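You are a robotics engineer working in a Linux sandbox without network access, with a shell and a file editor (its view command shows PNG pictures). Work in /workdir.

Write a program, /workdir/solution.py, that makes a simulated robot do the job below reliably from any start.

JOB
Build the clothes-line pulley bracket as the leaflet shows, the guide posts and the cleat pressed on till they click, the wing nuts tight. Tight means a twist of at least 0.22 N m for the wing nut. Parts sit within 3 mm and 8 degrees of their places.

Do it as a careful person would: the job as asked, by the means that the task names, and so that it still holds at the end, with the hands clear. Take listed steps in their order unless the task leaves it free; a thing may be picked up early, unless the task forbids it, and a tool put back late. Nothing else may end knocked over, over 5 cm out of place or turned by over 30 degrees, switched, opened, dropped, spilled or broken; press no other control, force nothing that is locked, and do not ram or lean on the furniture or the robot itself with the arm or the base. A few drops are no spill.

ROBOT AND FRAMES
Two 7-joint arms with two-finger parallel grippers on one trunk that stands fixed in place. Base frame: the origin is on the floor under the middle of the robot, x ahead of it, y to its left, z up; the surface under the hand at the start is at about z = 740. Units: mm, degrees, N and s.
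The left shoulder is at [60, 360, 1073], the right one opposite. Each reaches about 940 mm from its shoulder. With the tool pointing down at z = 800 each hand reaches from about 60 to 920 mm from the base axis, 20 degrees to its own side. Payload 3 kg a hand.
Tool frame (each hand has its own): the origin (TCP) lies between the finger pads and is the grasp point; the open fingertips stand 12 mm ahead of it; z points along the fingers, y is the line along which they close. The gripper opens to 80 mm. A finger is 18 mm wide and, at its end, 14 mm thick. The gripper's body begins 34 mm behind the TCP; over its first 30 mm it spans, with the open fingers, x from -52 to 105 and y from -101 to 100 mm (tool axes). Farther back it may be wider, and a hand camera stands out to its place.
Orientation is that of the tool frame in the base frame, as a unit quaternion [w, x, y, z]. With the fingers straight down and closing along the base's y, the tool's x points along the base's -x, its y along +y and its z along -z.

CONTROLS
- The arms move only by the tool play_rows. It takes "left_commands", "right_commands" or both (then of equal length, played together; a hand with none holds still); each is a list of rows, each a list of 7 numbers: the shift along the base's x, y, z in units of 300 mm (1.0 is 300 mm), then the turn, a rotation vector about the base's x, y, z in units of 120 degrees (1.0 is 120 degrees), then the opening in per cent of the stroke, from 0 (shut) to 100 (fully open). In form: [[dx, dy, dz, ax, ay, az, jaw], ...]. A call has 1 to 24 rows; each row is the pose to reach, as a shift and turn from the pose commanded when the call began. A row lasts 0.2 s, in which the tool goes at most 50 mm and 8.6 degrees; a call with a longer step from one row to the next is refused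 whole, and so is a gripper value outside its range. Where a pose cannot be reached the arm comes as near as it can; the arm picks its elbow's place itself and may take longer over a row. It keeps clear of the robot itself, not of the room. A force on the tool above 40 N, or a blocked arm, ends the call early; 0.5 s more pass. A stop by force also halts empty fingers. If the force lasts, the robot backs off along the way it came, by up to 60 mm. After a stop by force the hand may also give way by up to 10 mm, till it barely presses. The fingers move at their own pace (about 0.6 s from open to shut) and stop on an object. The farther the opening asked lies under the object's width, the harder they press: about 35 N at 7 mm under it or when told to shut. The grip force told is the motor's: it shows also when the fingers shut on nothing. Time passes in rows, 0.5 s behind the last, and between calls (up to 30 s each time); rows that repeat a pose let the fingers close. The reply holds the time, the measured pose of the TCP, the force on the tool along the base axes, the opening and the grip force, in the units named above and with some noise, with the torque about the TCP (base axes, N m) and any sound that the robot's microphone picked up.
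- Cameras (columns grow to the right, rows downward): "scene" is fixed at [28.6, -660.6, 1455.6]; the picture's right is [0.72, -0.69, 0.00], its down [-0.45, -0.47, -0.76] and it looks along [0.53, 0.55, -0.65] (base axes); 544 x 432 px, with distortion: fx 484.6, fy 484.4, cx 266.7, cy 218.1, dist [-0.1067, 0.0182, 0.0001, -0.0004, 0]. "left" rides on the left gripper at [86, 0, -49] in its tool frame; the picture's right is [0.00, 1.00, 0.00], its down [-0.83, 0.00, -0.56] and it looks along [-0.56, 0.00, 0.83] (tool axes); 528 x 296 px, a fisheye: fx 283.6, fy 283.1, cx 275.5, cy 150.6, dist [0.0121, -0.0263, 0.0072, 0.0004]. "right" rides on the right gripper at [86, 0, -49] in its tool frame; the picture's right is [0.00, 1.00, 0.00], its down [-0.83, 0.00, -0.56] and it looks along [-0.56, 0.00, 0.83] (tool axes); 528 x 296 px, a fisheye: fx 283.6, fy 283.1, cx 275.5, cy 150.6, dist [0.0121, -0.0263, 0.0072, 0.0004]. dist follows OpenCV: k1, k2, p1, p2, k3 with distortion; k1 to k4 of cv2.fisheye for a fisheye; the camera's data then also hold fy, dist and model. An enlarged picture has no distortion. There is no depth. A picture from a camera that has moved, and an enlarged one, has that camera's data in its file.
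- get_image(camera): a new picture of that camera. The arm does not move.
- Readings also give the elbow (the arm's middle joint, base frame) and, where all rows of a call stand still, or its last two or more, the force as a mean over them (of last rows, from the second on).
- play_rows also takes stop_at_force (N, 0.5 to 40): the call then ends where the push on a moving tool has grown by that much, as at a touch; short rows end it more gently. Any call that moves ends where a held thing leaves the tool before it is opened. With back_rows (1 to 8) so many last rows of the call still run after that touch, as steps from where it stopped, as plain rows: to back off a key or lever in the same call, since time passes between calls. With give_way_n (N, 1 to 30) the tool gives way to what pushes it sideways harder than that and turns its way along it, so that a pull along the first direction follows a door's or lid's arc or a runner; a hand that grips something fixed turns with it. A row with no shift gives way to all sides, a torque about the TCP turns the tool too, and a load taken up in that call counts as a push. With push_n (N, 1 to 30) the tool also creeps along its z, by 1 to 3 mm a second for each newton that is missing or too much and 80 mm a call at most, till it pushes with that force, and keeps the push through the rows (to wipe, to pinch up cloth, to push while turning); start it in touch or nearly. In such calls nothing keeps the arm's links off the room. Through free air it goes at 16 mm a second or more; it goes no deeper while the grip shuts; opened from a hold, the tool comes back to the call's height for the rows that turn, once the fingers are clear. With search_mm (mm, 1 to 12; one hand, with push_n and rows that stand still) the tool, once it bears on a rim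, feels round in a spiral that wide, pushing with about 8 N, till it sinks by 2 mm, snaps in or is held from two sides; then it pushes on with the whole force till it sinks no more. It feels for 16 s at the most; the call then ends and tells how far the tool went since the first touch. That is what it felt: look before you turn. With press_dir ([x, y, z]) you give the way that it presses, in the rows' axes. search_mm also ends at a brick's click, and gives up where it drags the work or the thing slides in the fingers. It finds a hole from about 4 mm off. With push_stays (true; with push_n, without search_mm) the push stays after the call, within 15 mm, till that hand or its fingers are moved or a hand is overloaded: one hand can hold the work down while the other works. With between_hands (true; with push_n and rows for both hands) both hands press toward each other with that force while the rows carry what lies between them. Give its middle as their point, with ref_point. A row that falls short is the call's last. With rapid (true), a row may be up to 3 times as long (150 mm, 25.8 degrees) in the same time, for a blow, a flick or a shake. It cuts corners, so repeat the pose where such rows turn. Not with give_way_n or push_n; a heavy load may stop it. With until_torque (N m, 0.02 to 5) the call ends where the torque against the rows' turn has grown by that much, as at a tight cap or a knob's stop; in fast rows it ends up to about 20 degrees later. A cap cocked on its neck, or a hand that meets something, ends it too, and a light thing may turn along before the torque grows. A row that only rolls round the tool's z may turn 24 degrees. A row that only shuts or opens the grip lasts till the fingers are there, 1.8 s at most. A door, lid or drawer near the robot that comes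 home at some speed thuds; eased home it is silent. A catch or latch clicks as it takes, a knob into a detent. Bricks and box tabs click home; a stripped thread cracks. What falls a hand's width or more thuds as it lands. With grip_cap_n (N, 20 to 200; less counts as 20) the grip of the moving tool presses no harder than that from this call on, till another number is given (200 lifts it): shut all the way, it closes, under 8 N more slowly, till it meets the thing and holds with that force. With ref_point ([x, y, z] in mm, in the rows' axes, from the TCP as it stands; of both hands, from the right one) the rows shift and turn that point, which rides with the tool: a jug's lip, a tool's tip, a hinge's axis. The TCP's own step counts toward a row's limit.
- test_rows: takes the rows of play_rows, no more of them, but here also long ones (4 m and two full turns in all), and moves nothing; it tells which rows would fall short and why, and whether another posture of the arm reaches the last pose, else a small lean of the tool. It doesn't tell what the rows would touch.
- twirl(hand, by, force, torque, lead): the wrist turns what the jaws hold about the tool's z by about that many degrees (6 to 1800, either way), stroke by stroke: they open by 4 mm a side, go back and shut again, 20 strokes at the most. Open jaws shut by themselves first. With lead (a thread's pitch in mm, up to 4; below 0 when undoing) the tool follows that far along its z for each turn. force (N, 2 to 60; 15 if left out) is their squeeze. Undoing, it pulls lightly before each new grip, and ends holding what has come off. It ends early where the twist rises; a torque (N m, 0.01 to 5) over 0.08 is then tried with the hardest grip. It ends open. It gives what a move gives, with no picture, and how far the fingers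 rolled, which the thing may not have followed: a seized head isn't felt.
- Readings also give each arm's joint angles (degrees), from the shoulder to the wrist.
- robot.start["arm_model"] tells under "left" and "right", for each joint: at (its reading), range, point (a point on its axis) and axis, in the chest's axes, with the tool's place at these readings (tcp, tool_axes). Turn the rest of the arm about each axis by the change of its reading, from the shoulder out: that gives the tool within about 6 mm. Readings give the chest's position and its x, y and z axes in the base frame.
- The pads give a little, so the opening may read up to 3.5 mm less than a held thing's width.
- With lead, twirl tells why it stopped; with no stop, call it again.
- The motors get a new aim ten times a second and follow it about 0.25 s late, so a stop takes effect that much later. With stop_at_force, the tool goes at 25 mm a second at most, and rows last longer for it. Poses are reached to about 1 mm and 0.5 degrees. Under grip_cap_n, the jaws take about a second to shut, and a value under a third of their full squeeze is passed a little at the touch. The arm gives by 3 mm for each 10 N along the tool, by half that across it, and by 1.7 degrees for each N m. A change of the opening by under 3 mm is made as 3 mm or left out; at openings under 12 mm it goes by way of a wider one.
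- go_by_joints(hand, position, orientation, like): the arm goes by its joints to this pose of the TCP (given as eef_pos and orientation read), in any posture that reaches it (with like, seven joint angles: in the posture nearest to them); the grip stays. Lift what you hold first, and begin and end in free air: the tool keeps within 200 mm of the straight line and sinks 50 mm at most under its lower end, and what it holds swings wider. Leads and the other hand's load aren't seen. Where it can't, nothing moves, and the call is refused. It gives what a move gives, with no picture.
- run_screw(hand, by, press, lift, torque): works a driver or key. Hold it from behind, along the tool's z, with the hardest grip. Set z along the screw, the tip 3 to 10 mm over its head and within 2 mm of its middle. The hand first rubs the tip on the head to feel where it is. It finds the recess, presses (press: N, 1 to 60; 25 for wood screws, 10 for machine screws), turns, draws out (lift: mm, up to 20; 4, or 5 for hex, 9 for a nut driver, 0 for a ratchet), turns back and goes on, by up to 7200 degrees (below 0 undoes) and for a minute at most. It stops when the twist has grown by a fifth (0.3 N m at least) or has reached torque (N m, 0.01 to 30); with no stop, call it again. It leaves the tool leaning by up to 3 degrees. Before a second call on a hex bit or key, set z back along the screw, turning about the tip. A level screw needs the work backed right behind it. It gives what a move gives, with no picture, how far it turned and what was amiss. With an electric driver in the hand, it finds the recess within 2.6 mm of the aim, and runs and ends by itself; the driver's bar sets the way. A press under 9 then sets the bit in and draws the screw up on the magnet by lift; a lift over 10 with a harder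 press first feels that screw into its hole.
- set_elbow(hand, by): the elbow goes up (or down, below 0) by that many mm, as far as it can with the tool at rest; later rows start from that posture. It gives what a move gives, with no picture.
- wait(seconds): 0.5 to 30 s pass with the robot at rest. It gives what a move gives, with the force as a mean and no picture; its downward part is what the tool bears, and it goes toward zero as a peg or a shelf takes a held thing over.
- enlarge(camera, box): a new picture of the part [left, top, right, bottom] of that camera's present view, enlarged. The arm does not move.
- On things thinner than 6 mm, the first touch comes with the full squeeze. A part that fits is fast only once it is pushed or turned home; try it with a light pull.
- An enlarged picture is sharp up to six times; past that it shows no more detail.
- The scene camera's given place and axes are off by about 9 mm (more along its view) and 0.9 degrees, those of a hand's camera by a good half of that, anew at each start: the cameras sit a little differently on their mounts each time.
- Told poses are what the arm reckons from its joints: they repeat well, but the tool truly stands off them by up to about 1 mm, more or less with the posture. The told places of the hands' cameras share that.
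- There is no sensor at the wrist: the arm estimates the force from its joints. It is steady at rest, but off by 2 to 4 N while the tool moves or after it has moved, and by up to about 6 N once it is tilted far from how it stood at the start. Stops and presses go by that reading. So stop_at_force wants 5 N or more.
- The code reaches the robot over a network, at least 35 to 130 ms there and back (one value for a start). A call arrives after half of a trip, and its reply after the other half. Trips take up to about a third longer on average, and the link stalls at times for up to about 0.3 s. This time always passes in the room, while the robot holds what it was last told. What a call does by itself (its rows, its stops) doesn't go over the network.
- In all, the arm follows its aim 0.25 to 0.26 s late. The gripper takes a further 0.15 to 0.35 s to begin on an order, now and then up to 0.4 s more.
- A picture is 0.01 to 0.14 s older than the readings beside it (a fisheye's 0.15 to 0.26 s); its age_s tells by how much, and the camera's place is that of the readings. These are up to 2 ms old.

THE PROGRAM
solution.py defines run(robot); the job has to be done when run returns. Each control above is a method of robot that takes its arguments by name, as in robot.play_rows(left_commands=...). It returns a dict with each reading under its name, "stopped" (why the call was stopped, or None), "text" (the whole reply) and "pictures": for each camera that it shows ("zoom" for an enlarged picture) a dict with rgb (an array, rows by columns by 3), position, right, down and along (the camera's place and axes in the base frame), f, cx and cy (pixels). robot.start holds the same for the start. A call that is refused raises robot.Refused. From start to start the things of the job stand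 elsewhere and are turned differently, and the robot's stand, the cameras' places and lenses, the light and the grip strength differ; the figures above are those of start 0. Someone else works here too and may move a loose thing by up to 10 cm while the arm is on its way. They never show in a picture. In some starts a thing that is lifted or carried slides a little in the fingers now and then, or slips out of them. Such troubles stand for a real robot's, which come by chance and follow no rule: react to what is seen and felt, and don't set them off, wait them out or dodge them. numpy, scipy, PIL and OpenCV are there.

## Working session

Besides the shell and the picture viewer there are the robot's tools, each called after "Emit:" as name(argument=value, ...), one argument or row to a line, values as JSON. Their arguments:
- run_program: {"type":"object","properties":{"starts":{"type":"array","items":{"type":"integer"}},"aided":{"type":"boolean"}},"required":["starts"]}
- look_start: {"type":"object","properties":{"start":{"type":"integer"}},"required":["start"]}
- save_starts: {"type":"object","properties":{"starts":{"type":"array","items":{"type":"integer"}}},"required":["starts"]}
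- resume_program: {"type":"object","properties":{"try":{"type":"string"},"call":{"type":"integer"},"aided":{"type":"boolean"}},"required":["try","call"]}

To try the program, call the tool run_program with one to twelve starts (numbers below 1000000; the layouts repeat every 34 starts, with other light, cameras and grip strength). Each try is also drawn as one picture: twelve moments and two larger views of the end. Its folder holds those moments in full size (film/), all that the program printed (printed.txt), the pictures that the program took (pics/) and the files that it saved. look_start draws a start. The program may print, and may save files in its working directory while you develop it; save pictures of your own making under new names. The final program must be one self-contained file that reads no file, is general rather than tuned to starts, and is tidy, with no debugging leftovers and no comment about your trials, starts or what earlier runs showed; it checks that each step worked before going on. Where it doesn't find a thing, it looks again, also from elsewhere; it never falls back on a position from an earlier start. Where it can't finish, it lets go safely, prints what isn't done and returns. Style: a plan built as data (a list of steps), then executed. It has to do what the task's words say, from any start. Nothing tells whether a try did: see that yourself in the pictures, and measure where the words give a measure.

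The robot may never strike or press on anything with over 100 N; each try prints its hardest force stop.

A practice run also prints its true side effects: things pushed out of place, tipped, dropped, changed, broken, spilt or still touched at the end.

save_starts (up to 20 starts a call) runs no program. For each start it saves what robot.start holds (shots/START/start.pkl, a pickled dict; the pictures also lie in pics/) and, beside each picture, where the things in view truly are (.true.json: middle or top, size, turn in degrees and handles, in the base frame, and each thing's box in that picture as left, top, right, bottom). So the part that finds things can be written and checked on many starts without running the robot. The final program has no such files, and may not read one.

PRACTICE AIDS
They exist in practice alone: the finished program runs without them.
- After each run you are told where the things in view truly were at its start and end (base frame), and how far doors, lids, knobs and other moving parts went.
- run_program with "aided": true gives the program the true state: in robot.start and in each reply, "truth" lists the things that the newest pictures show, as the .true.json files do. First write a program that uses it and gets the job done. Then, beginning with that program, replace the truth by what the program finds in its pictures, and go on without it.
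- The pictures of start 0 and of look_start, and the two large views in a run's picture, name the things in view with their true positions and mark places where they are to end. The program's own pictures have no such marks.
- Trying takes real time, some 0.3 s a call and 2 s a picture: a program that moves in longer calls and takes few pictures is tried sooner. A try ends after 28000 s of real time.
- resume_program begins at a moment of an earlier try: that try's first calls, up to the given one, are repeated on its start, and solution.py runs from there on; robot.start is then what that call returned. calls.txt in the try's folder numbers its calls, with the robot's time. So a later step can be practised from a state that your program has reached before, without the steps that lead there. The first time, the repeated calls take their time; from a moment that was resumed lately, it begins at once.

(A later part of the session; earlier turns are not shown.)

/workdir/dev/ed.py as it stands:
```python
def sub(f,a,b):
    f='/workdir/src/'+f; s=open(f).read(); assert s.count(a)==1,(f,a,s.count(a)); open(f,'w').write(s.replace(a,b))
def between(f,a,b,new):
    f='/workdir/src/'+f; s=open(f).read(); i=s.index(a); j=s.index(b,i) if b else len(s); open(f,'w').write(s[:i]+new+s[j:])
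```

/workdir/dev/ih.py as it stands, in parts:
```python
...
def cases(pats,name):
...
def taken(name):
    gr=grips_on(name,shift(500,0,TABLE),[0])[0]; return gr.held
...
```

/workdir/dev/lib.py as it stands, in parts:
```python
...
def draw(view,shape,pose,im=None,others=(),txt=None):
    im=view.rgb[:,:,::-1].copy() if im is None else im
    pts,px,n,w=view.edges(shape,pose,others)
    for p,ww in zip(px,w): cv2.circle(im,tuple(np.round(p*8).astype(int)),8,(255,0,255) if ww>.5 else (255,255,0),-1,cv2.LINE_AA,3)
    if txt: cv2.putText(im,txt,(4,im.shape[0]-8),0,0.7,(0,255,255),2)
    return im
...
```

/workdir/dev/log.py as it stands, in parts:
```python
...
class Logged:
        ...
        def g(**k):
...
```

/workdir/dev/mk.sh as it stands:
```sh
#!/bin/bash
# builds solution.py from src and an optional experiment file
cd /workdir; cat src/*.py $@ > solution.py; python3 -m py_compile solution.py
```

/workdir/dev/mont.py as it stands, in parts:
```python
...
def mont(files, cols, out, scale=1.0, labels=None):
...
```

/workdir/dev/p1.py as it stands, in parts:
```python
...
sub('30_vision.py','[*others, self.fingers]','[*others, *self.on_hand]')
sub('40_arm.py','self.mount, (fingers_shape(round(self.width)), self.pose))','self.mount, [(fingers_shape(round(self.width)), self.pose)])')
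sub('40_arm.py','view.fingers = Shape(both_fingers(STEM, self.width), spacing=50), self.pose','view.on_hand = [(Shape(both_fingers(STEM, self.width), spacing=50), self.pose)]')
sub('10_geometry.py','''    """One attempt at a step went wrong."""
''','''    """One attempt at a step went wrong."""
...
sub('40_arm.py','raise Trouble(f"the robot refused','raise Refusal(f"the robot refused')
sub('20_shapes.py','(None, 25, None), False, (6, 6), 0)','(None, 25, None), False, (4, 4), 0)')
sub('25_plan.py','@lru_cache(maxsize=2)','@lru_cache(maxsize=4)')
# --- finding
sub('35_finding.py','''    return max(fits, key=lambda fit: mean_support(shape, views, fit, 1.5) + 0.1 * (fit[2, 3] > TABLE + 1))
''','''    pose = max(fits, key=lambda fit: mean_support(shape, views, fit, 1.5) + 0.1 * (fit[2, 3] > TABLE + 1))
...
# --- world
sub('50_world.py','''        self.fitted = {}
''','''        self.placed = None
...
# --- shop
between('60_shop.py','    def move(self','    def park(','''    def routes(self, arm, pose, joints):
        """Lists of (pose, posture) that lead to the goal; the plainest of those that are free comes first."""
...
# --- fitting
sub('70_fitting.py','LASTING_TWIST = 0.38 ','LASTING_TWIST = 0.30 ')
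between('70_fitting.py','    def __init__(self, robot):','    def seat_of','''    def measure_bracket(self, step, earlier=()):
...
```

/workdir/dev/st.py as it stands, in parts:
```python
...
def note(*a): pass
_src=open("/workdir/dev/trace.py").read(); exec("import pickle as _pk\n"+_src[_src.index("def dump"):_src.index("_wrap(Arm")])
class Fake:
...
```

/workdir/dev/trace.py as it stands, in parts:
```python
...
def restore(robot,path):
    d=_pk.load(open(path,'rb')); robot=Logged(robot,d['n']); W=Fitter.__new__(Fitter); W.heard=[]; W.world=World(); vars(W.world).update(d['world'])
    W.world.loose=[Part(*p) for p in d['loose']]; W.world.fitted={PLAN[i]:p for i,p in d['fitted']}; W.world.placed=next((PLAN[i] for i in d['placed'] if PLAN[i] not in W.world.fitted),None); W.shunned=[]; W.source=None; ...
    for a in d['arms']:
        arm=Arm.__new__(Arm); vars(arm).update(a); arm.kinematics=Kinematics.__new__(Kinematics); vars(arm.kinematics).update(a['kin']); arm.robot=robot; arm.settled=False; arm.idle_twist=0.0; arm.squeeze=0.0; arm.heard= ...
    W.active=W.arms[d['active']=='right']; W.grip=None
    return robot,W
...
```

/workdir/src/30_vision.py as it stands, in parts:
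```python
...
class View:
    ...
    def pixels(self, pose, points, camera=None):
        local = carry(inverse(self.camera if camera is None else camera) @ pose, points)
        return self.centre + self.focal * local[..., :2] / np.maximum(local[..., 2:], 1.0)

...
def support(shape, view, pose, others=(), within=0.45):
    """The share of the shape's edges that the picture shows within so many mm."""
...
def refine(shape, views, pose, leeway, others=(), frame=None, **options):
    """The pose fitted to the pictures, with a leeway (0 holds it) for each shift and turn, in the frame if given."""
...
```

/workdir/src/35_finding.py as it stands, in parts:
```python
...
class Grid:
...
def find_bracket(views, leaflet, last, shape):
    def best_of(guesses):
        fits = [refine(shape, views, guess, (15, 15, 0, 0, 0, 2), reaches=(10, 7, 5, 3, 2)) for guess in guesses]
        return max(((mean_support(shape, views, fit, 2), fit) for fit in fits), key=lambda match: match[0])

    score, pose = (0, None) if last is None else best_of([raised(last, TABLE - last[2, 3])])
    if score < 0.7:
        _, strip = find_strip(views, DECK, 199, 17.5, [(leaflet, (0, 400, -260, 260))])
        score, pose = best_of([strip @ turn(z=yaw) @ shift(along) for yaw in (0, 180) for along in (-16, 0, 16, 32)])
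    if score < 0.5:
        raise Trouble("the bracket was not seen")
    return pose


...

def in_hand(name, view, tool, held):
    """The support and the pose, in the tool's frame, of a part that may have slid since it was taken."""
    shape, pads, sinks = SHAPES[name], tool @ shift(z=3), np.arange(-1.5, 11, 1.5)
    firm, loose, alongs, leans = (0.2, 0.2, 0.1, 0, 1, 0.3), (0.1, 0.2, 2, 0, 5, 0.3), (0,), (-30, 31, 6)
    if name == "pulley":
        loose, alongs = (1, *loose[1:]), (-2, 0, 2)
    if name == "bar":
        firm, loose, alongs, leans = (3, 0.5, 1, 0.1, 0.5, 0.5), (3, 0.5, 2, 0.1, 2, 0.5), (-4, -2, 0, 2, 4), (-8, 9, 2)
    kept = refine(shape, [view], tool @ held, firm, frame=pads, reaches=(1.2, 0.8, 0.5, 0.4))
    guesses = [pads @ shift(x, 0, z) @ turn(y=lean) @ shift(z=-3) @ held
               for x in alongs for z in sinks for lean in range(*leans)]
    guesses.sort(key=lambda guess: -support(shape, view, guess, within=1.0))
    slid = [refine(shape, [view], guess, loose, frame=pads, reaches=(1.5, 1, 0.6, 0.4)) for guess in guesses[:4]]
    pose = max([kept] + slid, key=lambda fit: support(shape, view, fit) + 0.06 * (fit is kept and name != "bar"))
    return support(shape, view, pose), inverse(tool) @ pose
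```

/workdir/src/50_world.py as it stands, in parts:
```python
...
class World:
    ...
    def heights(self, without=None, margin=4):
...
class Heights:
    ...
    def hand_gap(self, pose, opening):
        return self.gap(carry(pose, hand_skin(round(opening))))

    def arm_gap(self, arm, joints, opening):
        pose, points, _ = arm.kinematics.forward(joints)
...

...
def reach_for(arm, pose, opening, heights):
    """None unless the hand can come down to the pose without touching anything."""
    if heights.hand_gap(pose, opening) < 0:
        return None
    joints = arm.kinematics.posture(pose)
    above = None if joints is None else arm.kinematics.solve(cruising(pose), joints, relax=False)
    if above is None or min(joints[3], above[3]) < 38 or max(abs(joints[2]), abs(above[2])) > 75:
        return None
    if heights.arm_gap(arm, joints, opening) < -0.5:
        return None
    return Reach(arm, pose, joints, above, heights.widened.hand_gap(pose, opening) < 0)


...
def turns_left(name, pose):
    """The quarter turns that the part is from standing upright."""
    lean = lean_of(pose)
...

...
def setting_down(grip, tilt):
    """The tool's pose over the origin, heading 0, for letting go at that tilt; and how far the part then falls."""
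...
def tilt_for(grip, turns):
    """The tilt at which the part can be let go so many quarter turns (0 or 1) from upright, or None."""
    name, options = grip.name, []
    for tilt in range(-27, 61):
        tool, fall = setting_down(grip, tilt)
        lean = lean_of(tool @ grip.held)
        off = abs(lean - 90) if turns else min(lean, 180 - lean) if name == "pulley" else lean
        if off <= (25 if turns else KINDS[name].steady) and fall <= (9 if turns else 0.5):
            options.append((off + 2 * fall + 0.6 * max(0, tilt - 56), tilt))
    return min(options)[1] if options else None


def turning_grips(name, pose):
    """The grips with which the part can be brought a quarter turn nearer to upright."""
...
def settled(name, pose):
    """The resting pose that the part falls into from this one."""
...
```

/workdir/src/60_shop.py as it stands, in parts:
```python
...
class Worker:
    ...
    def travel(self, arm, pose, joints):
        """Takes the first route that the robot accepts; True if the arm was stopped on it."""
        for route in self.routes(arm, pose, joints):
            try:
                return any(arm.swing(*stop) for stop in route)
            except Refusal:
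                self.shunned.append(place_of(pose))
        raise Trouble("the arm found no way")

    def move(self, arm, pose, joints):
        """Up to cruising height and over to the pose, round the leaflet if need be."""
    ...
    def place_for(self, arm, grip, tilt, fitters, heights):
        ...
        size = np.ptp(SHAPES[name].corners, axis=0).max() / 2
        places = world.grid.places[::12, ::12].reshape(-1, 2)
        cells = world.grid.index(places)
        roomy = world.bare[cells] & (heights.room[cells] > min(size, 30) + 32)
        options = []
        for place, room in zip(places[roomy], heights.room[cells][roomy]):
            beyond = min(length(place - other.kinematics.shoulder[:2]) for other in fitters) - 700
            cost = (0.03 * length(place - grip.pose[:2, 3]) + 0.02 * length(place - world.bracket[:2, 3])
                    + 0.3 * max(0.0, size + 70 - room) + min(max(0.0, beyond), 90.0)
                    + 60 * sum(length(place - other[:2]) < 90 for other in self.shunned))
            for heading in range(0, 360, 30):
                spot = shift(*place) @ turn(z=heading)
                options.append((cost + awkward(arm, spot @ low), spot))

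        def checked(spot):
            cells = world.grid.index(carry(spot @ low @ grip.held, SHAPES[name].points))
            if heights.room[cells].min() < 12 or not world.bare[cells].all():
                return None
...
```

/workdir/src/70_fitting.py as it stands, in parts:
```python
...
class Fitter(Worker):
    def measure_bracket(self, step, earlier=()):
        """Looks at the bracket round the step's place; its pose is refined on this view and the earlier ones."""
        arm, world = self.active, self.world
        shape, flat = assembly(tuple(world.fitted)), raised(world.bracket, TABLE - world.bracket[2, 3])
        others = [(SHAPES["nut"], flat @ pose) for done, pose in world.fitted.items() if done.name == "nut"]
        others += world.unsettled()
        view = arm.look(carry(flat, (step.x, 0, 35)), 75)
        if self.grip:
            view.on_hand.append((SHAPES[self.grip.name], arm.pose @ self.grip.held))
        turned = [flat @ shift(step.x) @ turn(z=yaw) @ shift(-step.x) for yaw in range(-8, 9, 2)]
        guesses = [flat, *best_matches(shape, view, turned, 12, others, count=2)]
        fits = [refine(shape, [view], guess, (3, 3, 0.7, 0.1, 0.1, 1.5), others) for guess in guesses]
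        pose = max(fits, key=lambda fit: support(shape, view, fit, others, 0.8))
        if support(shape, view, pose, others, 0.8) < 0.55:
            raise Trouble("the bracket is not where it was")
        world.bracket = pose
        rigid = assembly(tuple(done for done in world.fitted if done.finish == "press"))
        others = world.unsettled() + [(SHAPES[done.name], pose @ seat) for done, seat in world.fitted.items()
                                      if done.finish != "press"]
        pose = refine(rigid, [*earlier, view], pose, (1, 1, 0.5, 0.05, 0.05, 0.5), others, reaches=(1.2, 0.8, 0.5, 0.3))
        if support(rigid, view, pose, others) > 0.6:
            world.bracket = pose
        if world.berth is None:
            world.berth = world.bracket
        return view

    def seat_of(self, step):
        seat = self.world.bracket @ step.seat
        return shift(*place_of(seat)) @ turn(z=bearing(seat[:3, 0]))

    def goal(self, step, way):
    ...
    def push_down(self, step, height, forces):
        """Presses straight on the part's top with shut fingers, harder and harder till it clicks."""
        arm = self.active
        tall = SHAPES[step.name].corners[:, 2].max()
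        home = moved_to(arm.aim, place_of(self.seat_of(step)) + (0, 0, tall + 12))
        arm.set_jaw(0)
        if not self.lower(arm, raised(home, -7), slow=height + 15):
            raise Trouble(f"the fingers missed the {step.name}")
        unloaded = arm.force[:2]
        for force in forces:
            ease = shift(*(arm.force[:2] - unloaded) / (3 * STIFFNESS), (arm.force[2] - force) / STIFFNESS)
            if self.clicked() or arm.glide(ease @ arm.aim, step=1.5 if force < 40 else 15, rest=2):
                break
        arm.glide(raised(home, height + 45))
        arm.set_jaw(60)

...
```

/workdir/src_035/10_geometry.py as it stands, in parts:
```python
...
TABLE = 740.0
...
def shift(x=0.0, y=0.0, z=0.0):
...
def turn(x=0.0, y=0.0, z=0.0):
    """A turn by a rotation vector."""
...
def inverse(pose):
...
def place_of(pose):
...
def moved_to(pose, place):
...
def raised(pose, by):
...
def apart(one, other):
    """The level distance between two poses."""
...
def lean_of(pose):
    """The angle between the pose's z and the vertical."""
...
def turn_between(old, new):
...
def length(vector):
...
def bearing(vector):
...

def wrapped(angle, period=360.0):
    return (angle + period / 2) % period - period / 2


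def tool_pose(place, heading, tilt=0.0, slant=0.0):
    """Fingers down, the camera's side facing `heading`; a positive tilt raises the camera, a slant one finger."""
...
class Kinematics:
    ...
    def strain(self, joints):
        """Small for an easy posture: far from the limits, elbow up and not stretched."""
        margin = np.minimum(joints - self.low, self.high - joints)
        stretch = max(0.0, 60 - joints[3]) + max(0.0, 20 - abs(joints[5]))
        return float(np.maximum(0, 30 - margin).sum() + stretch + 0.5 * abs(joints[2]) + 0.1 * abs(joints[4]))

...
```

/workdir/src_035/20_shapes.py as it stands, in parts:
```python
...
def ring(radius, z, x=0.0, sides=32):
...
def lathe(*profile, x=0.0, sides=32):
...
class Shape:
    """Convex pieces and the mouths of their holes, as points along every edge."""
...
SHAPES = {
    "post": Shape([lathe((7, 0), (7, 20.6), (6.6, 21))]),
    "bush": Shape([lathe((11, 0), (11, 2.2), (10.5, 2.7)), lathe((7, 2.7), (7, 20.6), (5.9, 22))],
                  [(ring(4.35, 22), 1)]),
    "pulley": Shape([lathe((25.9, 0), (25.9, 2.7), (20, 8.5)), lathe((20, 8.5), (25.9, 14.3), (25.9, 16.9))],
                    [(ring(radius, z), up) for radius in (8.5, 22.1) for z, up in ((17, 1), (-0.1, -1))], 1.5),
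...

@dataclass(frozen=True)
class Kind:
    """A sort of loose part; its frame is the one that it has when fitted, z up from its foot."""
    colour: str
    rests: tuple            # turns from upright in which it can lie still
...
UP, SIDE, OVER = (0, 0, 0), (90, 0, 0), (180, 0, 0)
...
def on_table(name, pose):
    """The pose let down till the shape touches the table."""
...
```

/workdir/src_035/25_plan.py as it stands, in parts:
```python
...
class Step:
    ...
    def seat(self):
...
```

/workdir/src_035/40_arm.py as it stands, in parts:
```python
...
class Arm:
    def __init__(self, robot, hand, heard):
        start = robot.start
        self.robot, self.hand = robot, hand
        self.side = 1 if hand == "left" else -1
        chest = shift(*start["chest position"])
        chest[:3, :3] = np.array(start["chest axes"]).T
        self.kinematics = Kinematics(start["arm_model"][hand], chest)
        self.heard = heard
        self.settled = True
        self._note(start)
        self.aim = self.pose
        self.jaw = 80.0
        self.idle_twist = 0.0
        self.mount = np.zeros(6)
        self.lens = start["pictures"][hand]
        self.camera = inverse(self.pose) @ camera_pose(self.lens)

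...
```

View /workdir/a.png

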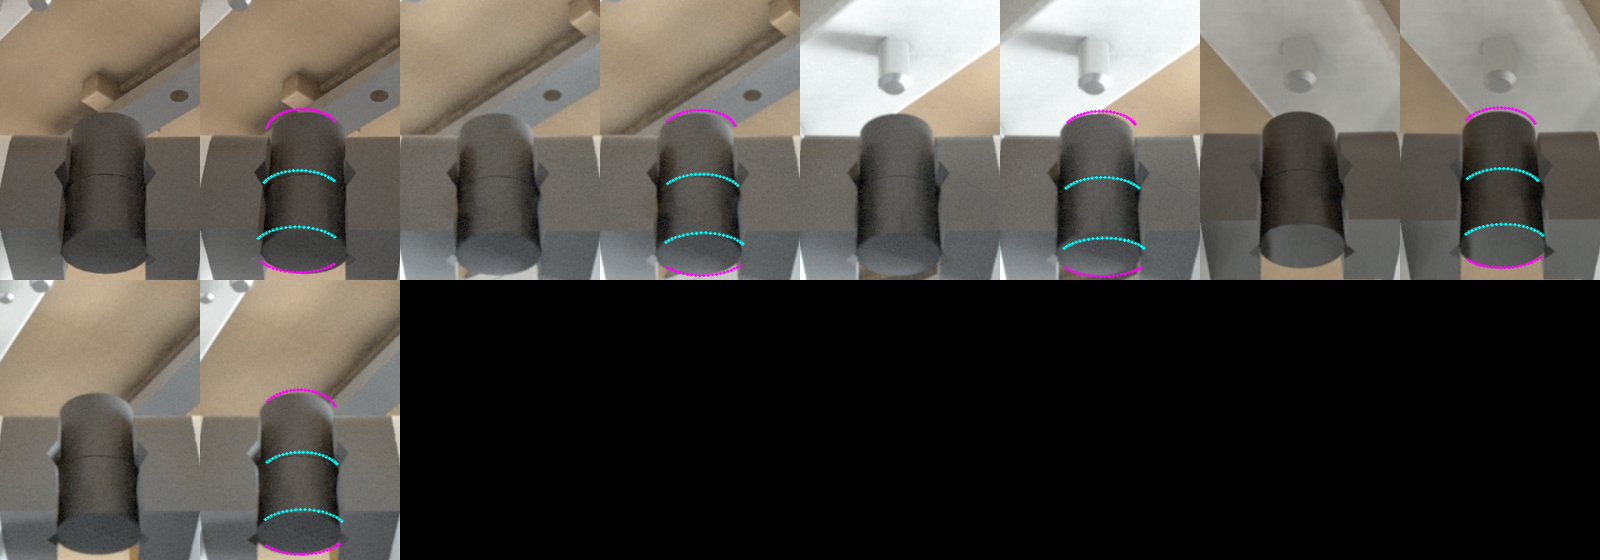

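```bash
cd /workdir/dev; python3 - <<'E'
from ed import *
sub('20_shapes.py','''    "bush": Shape([lathe((11, 0)''','''    "held post": Shape([lathe((7, 0), (7, 21.2))], [(ring(7, 12.1), 1)], 0.7),     # its rim and seam show a lean
    "bush": Shape([lathe((11, 0)''')
between('35_finding.py','def in_hand(',None,'''def in_hand(name, view, tool, held):
    """The support and the pose, in the tool's frame, of a part that may have slid since it was taken."""
    shape, pads, sinks = SHAPES.get("held " + name, SHAPES[name]), tool @ shift(z=3), np.arange(-1.5, 11, 1.5)
    firm, loose, alongs, leans = (0.2, 0.2, 0.1, 0, 1, 0.3), (0.1, 0.2, 2, 0, 5, 0.3), (0,), (-30, 31, 6)
    if name == "pulley":
        loose, alongs = (1, *loose[1:]), (-2, 0, 2)
    if name == "bar":
        firm, loose, alongs, leans = (3, 0.5, 1, 0.1, 0.5, 0.5), (3, 0.5, 2, 0.1, 2, 0.5), (-4, -2, 0, 2, 4), (-8, 9, 2)

    def likelihood(pose, within=0.45):
        return support(shape, view, pose, within=within) - 0.004 * length(turn_between(pose, tool @ held))

    kept = refine(shape, [view], tool @ held, firm, frame=pads, reaches=(1.2, 0.8, 0.5, 0.4))
    guesses = [pads @ shift(x, 0, z) @ turn(y=lean) @ shift(z=-3) @ held
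               for x in alongs for z in sinks for lean in range(*leans)]
    guesses.sort(key=lambda guess: -likelihood(guess, within=1.0))
    slid = [refine(shape, [view], guess, loose, frame=pads, reaches=(1.5, 1, 0.6, 0.4)) for guess in guesses[:4]]
    pose = max([kept] + slid, key=lambda fit: likelihood(fit) + 0.06 * (fit is kept and name != "bar"))
    return support(shape, view, pose), inverse(tool) @ pose
''')
E
cat > ih4.py <<'E'
from ih import *
ims=[]
for name in sys.argv[1:]:
  held=taken(name); out=[]; S=SHAPES[name]
  for r,n,mt,w,s,rel in cases(['036','035','034','033'],name):
    if abs(rel[4])<2.5: continue
    v=VW(r,n,mt,round(w)); tool=v.told@inverse(CAM)
    sc,h=in_hand(name,v,tool,held); print(name,r,n,s,rel[0],rel[2],rel[4],'-> %.2f'%sc,(place_of(h)-place_of(held)).round(1),turn_between(held,h)[1].round(1))
    if abs(turn_between(held,h)[1])>3:
        c=v.pixels(tool@held,np.array([0,0,8.])).astype(int); cr=lambda im:im[max(0,c[1]-170):c[1]+110,c[0]-100:c[0]+100]
        ims+=[cr(g(v.rgb[:,:,::-1])),cr(draw(v,S,tool@h,g(v.rgb[:,:,::-1]).copy()))]
mont(ims[:24],8,'/workdir/a.png',1.0)
E
python3 ih4.py bush
```

```text
bush (35, 136) 377 0.94 -1.3 0.5 -5.4 -> 0.98 [-0.4 -0.2 -0.1] -0.0
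bush (35, 136) 461 1.0 -0.7 0.2 -2.6 -> 1.00 [-0.7 -0.2 -0.2] -0.4
bush (35, 139) 281 0.97 1.3 8.8 3.1 -> 0.97 [ 0.5 -0.2  6.8] -0.8
bush (35, 140) 320 0.98 -1.3 0.3 -5.2 -> 0.96 [-0.  -0.2 -0.8] -0.0
bush (35, 140) 351 0.89 -1.1 0.7 -4.3 -> 0.93 [-1.1 -0.1 -0.5] -4.1
bush (35, 147) 496 0.87 -2.1 0.2 -8.5 -> 0.87 [-0.1 -0.2 -0. ] -0.1
bush (35, 147) 553 0.95 -1.6 -0.3 -6.4 -> 0.94 [ 0.2 -0.2 -0.9] 0.8
bush (35, 147) 575 0.92 -1.7 -1.1 -6.4 -> 0.95 [-0.1 -0.3 -0.8] 0.1
bush (35, 151) 377 0.94 -1.0 -0.6 -3.8 -> 0.94 [-1.1 -0.1 -0.9] -4.2
bush (35, 160) 393 0.97 -1.1 -0.3 -4.3 -> 0.96 [-0.  -0.2 -0.8] 0.6
bush (36, 147) 455 0.94 -1.7 -0.7 -6.8 -> 0.91 [-0.6 -0.  -0.1] -0.7
bush (36, 147) 486 0.95 -1.5 -0.3 -5.9 -> 0.98 [-1.5 -0.1 -0.6] -5.8
bush (36, 147) 560 0.92 -1.8 -0.4 -6.8 -> 0.97 [-0.1 -0.1 -0. ] -0.0
bush (36, 147) 592 0.96 -2.0 -0.4 -7.5 -> 0.98 [-0.4 -0.2 -0.1] -0.4
bush (36, 147) 601 0.98 -2.3 -0.6 -8.9 -> 1.00 [-0.4 -0.1 -0.1] -0.2
bush (36, 199) 397 0.97 -1.2 -0.5 -4.7 -> 0.93 [ 0.2  0.1 -1.7] 0.3
```

View /workdir/a.png

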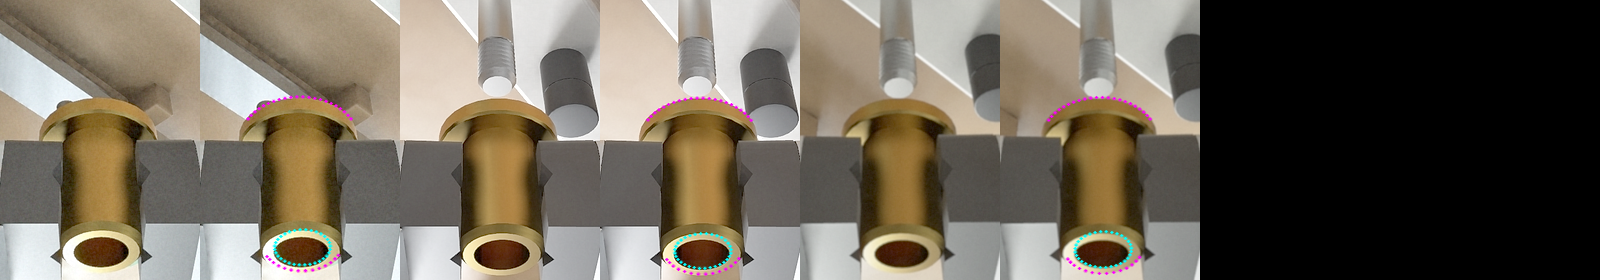

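```bash
cd /workdir/dev; cat > ih5.py <<'E'
from ih import *
name='bush'; held=taken(name); B=SHAPES['bush']
var={'old':B,'a':Shape(B.pieces,[(ring(4.35,22),1),(ring(5.9,22),1)]),'b':Shape(B.pieces,[(ring(4.35,22),1),(ring(5.9,22),1),(ring(10.5,2.7),1)]),'c':Shape(B.pieces,[(ring(4.35,22),1),(ring(5.9,22),1),(ring(10.5,2.7),1),(ring(7,20.6),1)])}
cs=[c for k,c in enumerate(cases(['036','035'],name)) if abs(c[5][4])>2.5 or k%4==0]
res={k:[] for k in var}
for r,n,mt,w,s,rel in cs:
    v=VW(r,n,mt,round(w)); tool=v.told@inverse(CAM)
    for k,S in var.items():
        SHAPES['held bush']=S; sc,h=in_hand(name,v,tool,held); res[k].append((sc,turn_between(held,h)[1],(place_of(h)-place_of(held))[2]))
for k,a in res.items():
    a=np.array(a); print(k,len(a),np.percentile(a[:,0],[0,10,50]),np.percentile(a[:,1],[0,5,50,95,100]),np.percentile(a[:,2],[0,5,50,95,100]))
E
python3 ih5.py
```

```text
old 54 [0.84 0.92 0.97] [-6.3  -4.55 -0.02  1.1   2.48] [-1.67 -1.51 -0.33  0.13  7.59]
a 54 [0.83 0.9  0.96] [-4.88 -1.55  0.18  1.49  2.55] [-1.59 -1.53 -0.26  0.14  7.56]
b 54 [0.84 0.89 0.96] [-4.39 -1.5   0.19  1.    2.47] [-1.77 -1.55 -0.18  0.14  7.56]
c 54 [0.76 0.88 0.94] [-0.12  0.02  0.68  2.05  6.03] [-1.87 -1.55 -0.27  0.14  7.56]
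```

```bash
cd /workdir/dev; python3 - <<'E'
from ed import *
sub('20_shapes.py','''    "held post": Shape([lathe((7, 0), (7, 21.2))], [(ring(7, 12.1), 1)], 0.7),     # its rim and seam show a lean
''','')
sub('20_shapes.py','''

@dataclass(frozen=True)
class Kind:''','''# Between the fingers, only the finer rims and the seam tell a lean from a shift.
HELD_SHAPES = {
    **SHAPES,
    "post": Shape([lathe((7, 0), (7, 21.2))], [(ring(7, 12.1), 1)], 0.7),
    "bush": Shape(SHAPES["bush"].pieces, [(ring(radius, z), 1) for radius, z in ((4.35, 22), (5.9, 22), (10.5, 2.7))]),
}


@dataclass(frozen=True)
class Kind:''')
sub('35_finding.py','SHAPES.get("held " + name, SHAPES[name])','HELD_SHAPES[name]')
# 1 flat bracket
sub('10_geometry.py','''def wrapped(angle''','''def upright(pose):
    """The pose with its lean taken out."""
    return shift(*place_of(pose)) @ turn(z=bearing(pose[:3, 0]))


def wrapped(angle''')
sub('35_finding.py','best_of([raised(last, TABLE - last[2, 3])])','best_of([on_table("bracket", upright(last))])')
sub('70_fitting.py','raised(world.bracket, TABLE - world.bracket[2, 3])','on_table("bracket", upright(world.bracket))')
sub('70_fitting.py','''        seat = self.world.bracket @ step.seat
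        return shift(*place_of(seat)) @ turn(z=bearing(seat[:3, 0]))
''','''        return upright(self.world.bracket @ step.seat)
''')
# 2 release lean
sub('50_world.py','''    name, options = grip.name, []
''','''    name, options, most = grip.name, [], lean_of(grip.pose @ grip.held) - 28 if turns else 180
''')
sub('50_world.py','and fall <= (9 if turns else 0.5):','and fall <= (9 if turns else 0.5) and lean <= most:')
# 3 cross-body
sub('10_geometry.py','''        """Small for an easy posture: far from the limits, elbow up and not stretched."""''','''        """Small for an easy posture: far from the limits, elbow up, not stretched and not across the chest."""''')
sub('10_geometry.py','max(0.0, 20 - abs(joints[5]))','max(0.0, 20 - abs(joints[5])) + max(0.0, joints[0] - 70)')
sub('40_arm.py','''        self.idle_twist = 0.0
        self.mount''','''        self.idle_twist = 0.0
        self.barred = []        # poses to which the robot found no way
        self.mount''')
sub('50_world.py','''    if heights.hand_gap(pose, opening) < 0:
        return None
''','''    barred = any(apart(pose, other) < 25 and length(turn_between(pose, other)) < 20 for other in arm.barred)
    if barred or heights.hand_gap(pose, opening) < 0:
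        return None
''')
sub('50_world.py','''    if heights.arm_gap(arm, joints, opening) < -0.5:''','''    if above[0] > 95 or heights.arm_gap(arm, joints, opening) < -0.5:''')
sub('60_shop.py','''                self.shunned.append(place_of(pose))
        raise''','''                self.shunned.append(place_of(pose))
        if self.grip is None:
            arm.barred.append(pose)
        raise''')
sub('60_shop.py','''+ min(max(0.0, beyond), 90.0)
''','''+ min(max(0.0, beyond), 90.0) + 0.3 * max(0.0, 420 - place[0])
''')
# 4 upright push
sub('70_fitting.py','home = moved_to(arm.aim, place_of(self.seat_of(step)) + (0, 0, tall + 12))','home = tool_pose(place_of(self.seat_of(step)) + (0, 0, tall + 12), bearing(arm.aim[:3, 0]))')
s=open('trace.py').read().replace("arm.robot=robot;","arm.robot=robot; arm.barred=[];"); open('trace.py','w').write(s)
E
awk 'length>120{print FILENAME": "FNR}' ../src/*.py; grep -n "moved_to" ../src/*.py | wc -l
cat > t1.py <<'E'
from dry import *
for name,rest in (('nut',(120,0,0)),('nut',OVER),('post',OVER),('bush',OVER),('cleat',OVER),('nut',SIDE),('bush',(101,0,0)),('cleat',SIDE),('pulley',SIDE),('post',SIDE)):
    p=on_table(name,shift(600,0,0)@turn(*rest)); t=turns_left(name,p); out=set()
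    for gr in turning_grips(name,p):
        k=tilt_for(gr,t-1); tool,fall=setting_down(gr,k); out.add((gr.tilt,k,round(lean_of(tool@gr.held)),round(fall),round(lean_of(settled(name,tool@gr.held)))))
    print(name,rest,sorted(out))
print(on_table('bracket',np.eye(4))[2,3])
E
python3 t1.py; python3 dry.py
```

```text
3
nut (120, 0, 0) [(0, 30, 90, 0, 90), (20, -10, 90, 0, 90), (20, 50, 90, 0, 90), (45, 15, 90, 0, 90), (55, 25, 90, 0, 90)]
nut (180, 0, 0) [(45, -27, 108, 4, 120), (55, -27, 98, 4, 90)]
post (180, 0, 0) [(45, -27, 108, 2, 90), (55, -27, 98, 4, 90)]
bush (180, 0, 0) [(45, -27, 108, 2, 101), (55, -27, 98, 3, 101)]
cleat (180, 0, 0) [(45, -27, 108, 0, 90), (55, -27, 98, 4, 90)]
nut (90, 0, 0) [(-27, 58, 5, 0, 0), (-20, 59, 11, 0, 0), (-14, 60, 16, 0, 0)]
bush (101, 0, 0) [(-27, 60, 14, 0, 0), (-20, 60, 21, 0, 0), (-14, 60, 27, 0, 0)]
cleat (90, 0, 0) [(-27, 60, 3, 0, 0), (-20, 60, 10, 0, 0)]
pulley (90, 0, 0) [(-27, 38, 155, 0, 90), (-27, 56, 7, 0, 0), (-20, 45, 155, 0, 90), (-20, 57, 13, 0, 0), (-14, 51, 155, 0, 90), (-14, 59, 17, 0, 0)]
post (90, 0, 0) [(-27, 58, 5, 0, 0), (-20, 59, 11, 0, 0)]
740.0
40 r:bush t54 h60 sl0 x-12 s59 ->460,-228/0 r:bush t0 h-165 sl0 x0 s17 (1s)
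66 r:bush t54 h60 sl0 x-12 s20 ->580,-252/0 r:bush t0 h-165 sl0 x0 s0 (1s)
62 l:pulley t45 h-30 sl0 x-6 s50 ->508,516/0 l:pulley t0 h-165 sl0 x0 s7 (1s)
55 r:nut t0 h-88 sl0 x-17 s0 ->604,-348/90 r:nut t-14 h-180 sl0 x-18 s18 ->484,-348/0 r:nut t0 h180 sl0 x0 s16 (1s)
38 r:bar t0 h-90 sl0 x8 s0 (0s)
45 r:bar t0 h-91 sl0 x8 s2 (0s)
63 r:bar t0 h-107 sl0 x0 s25 ->628,-60/0 r:bar t0 h-150 sl0 x0 s0 (1s)
```

```bash
cd /workdir; rm -rf src_036; cp -r src src_036; bash dev/mk.sh dev/log.py dev/trace.py; df -h /workdir | tail -1
```

```text
/dev/vda        252G  9.7G   72G  12% /
```

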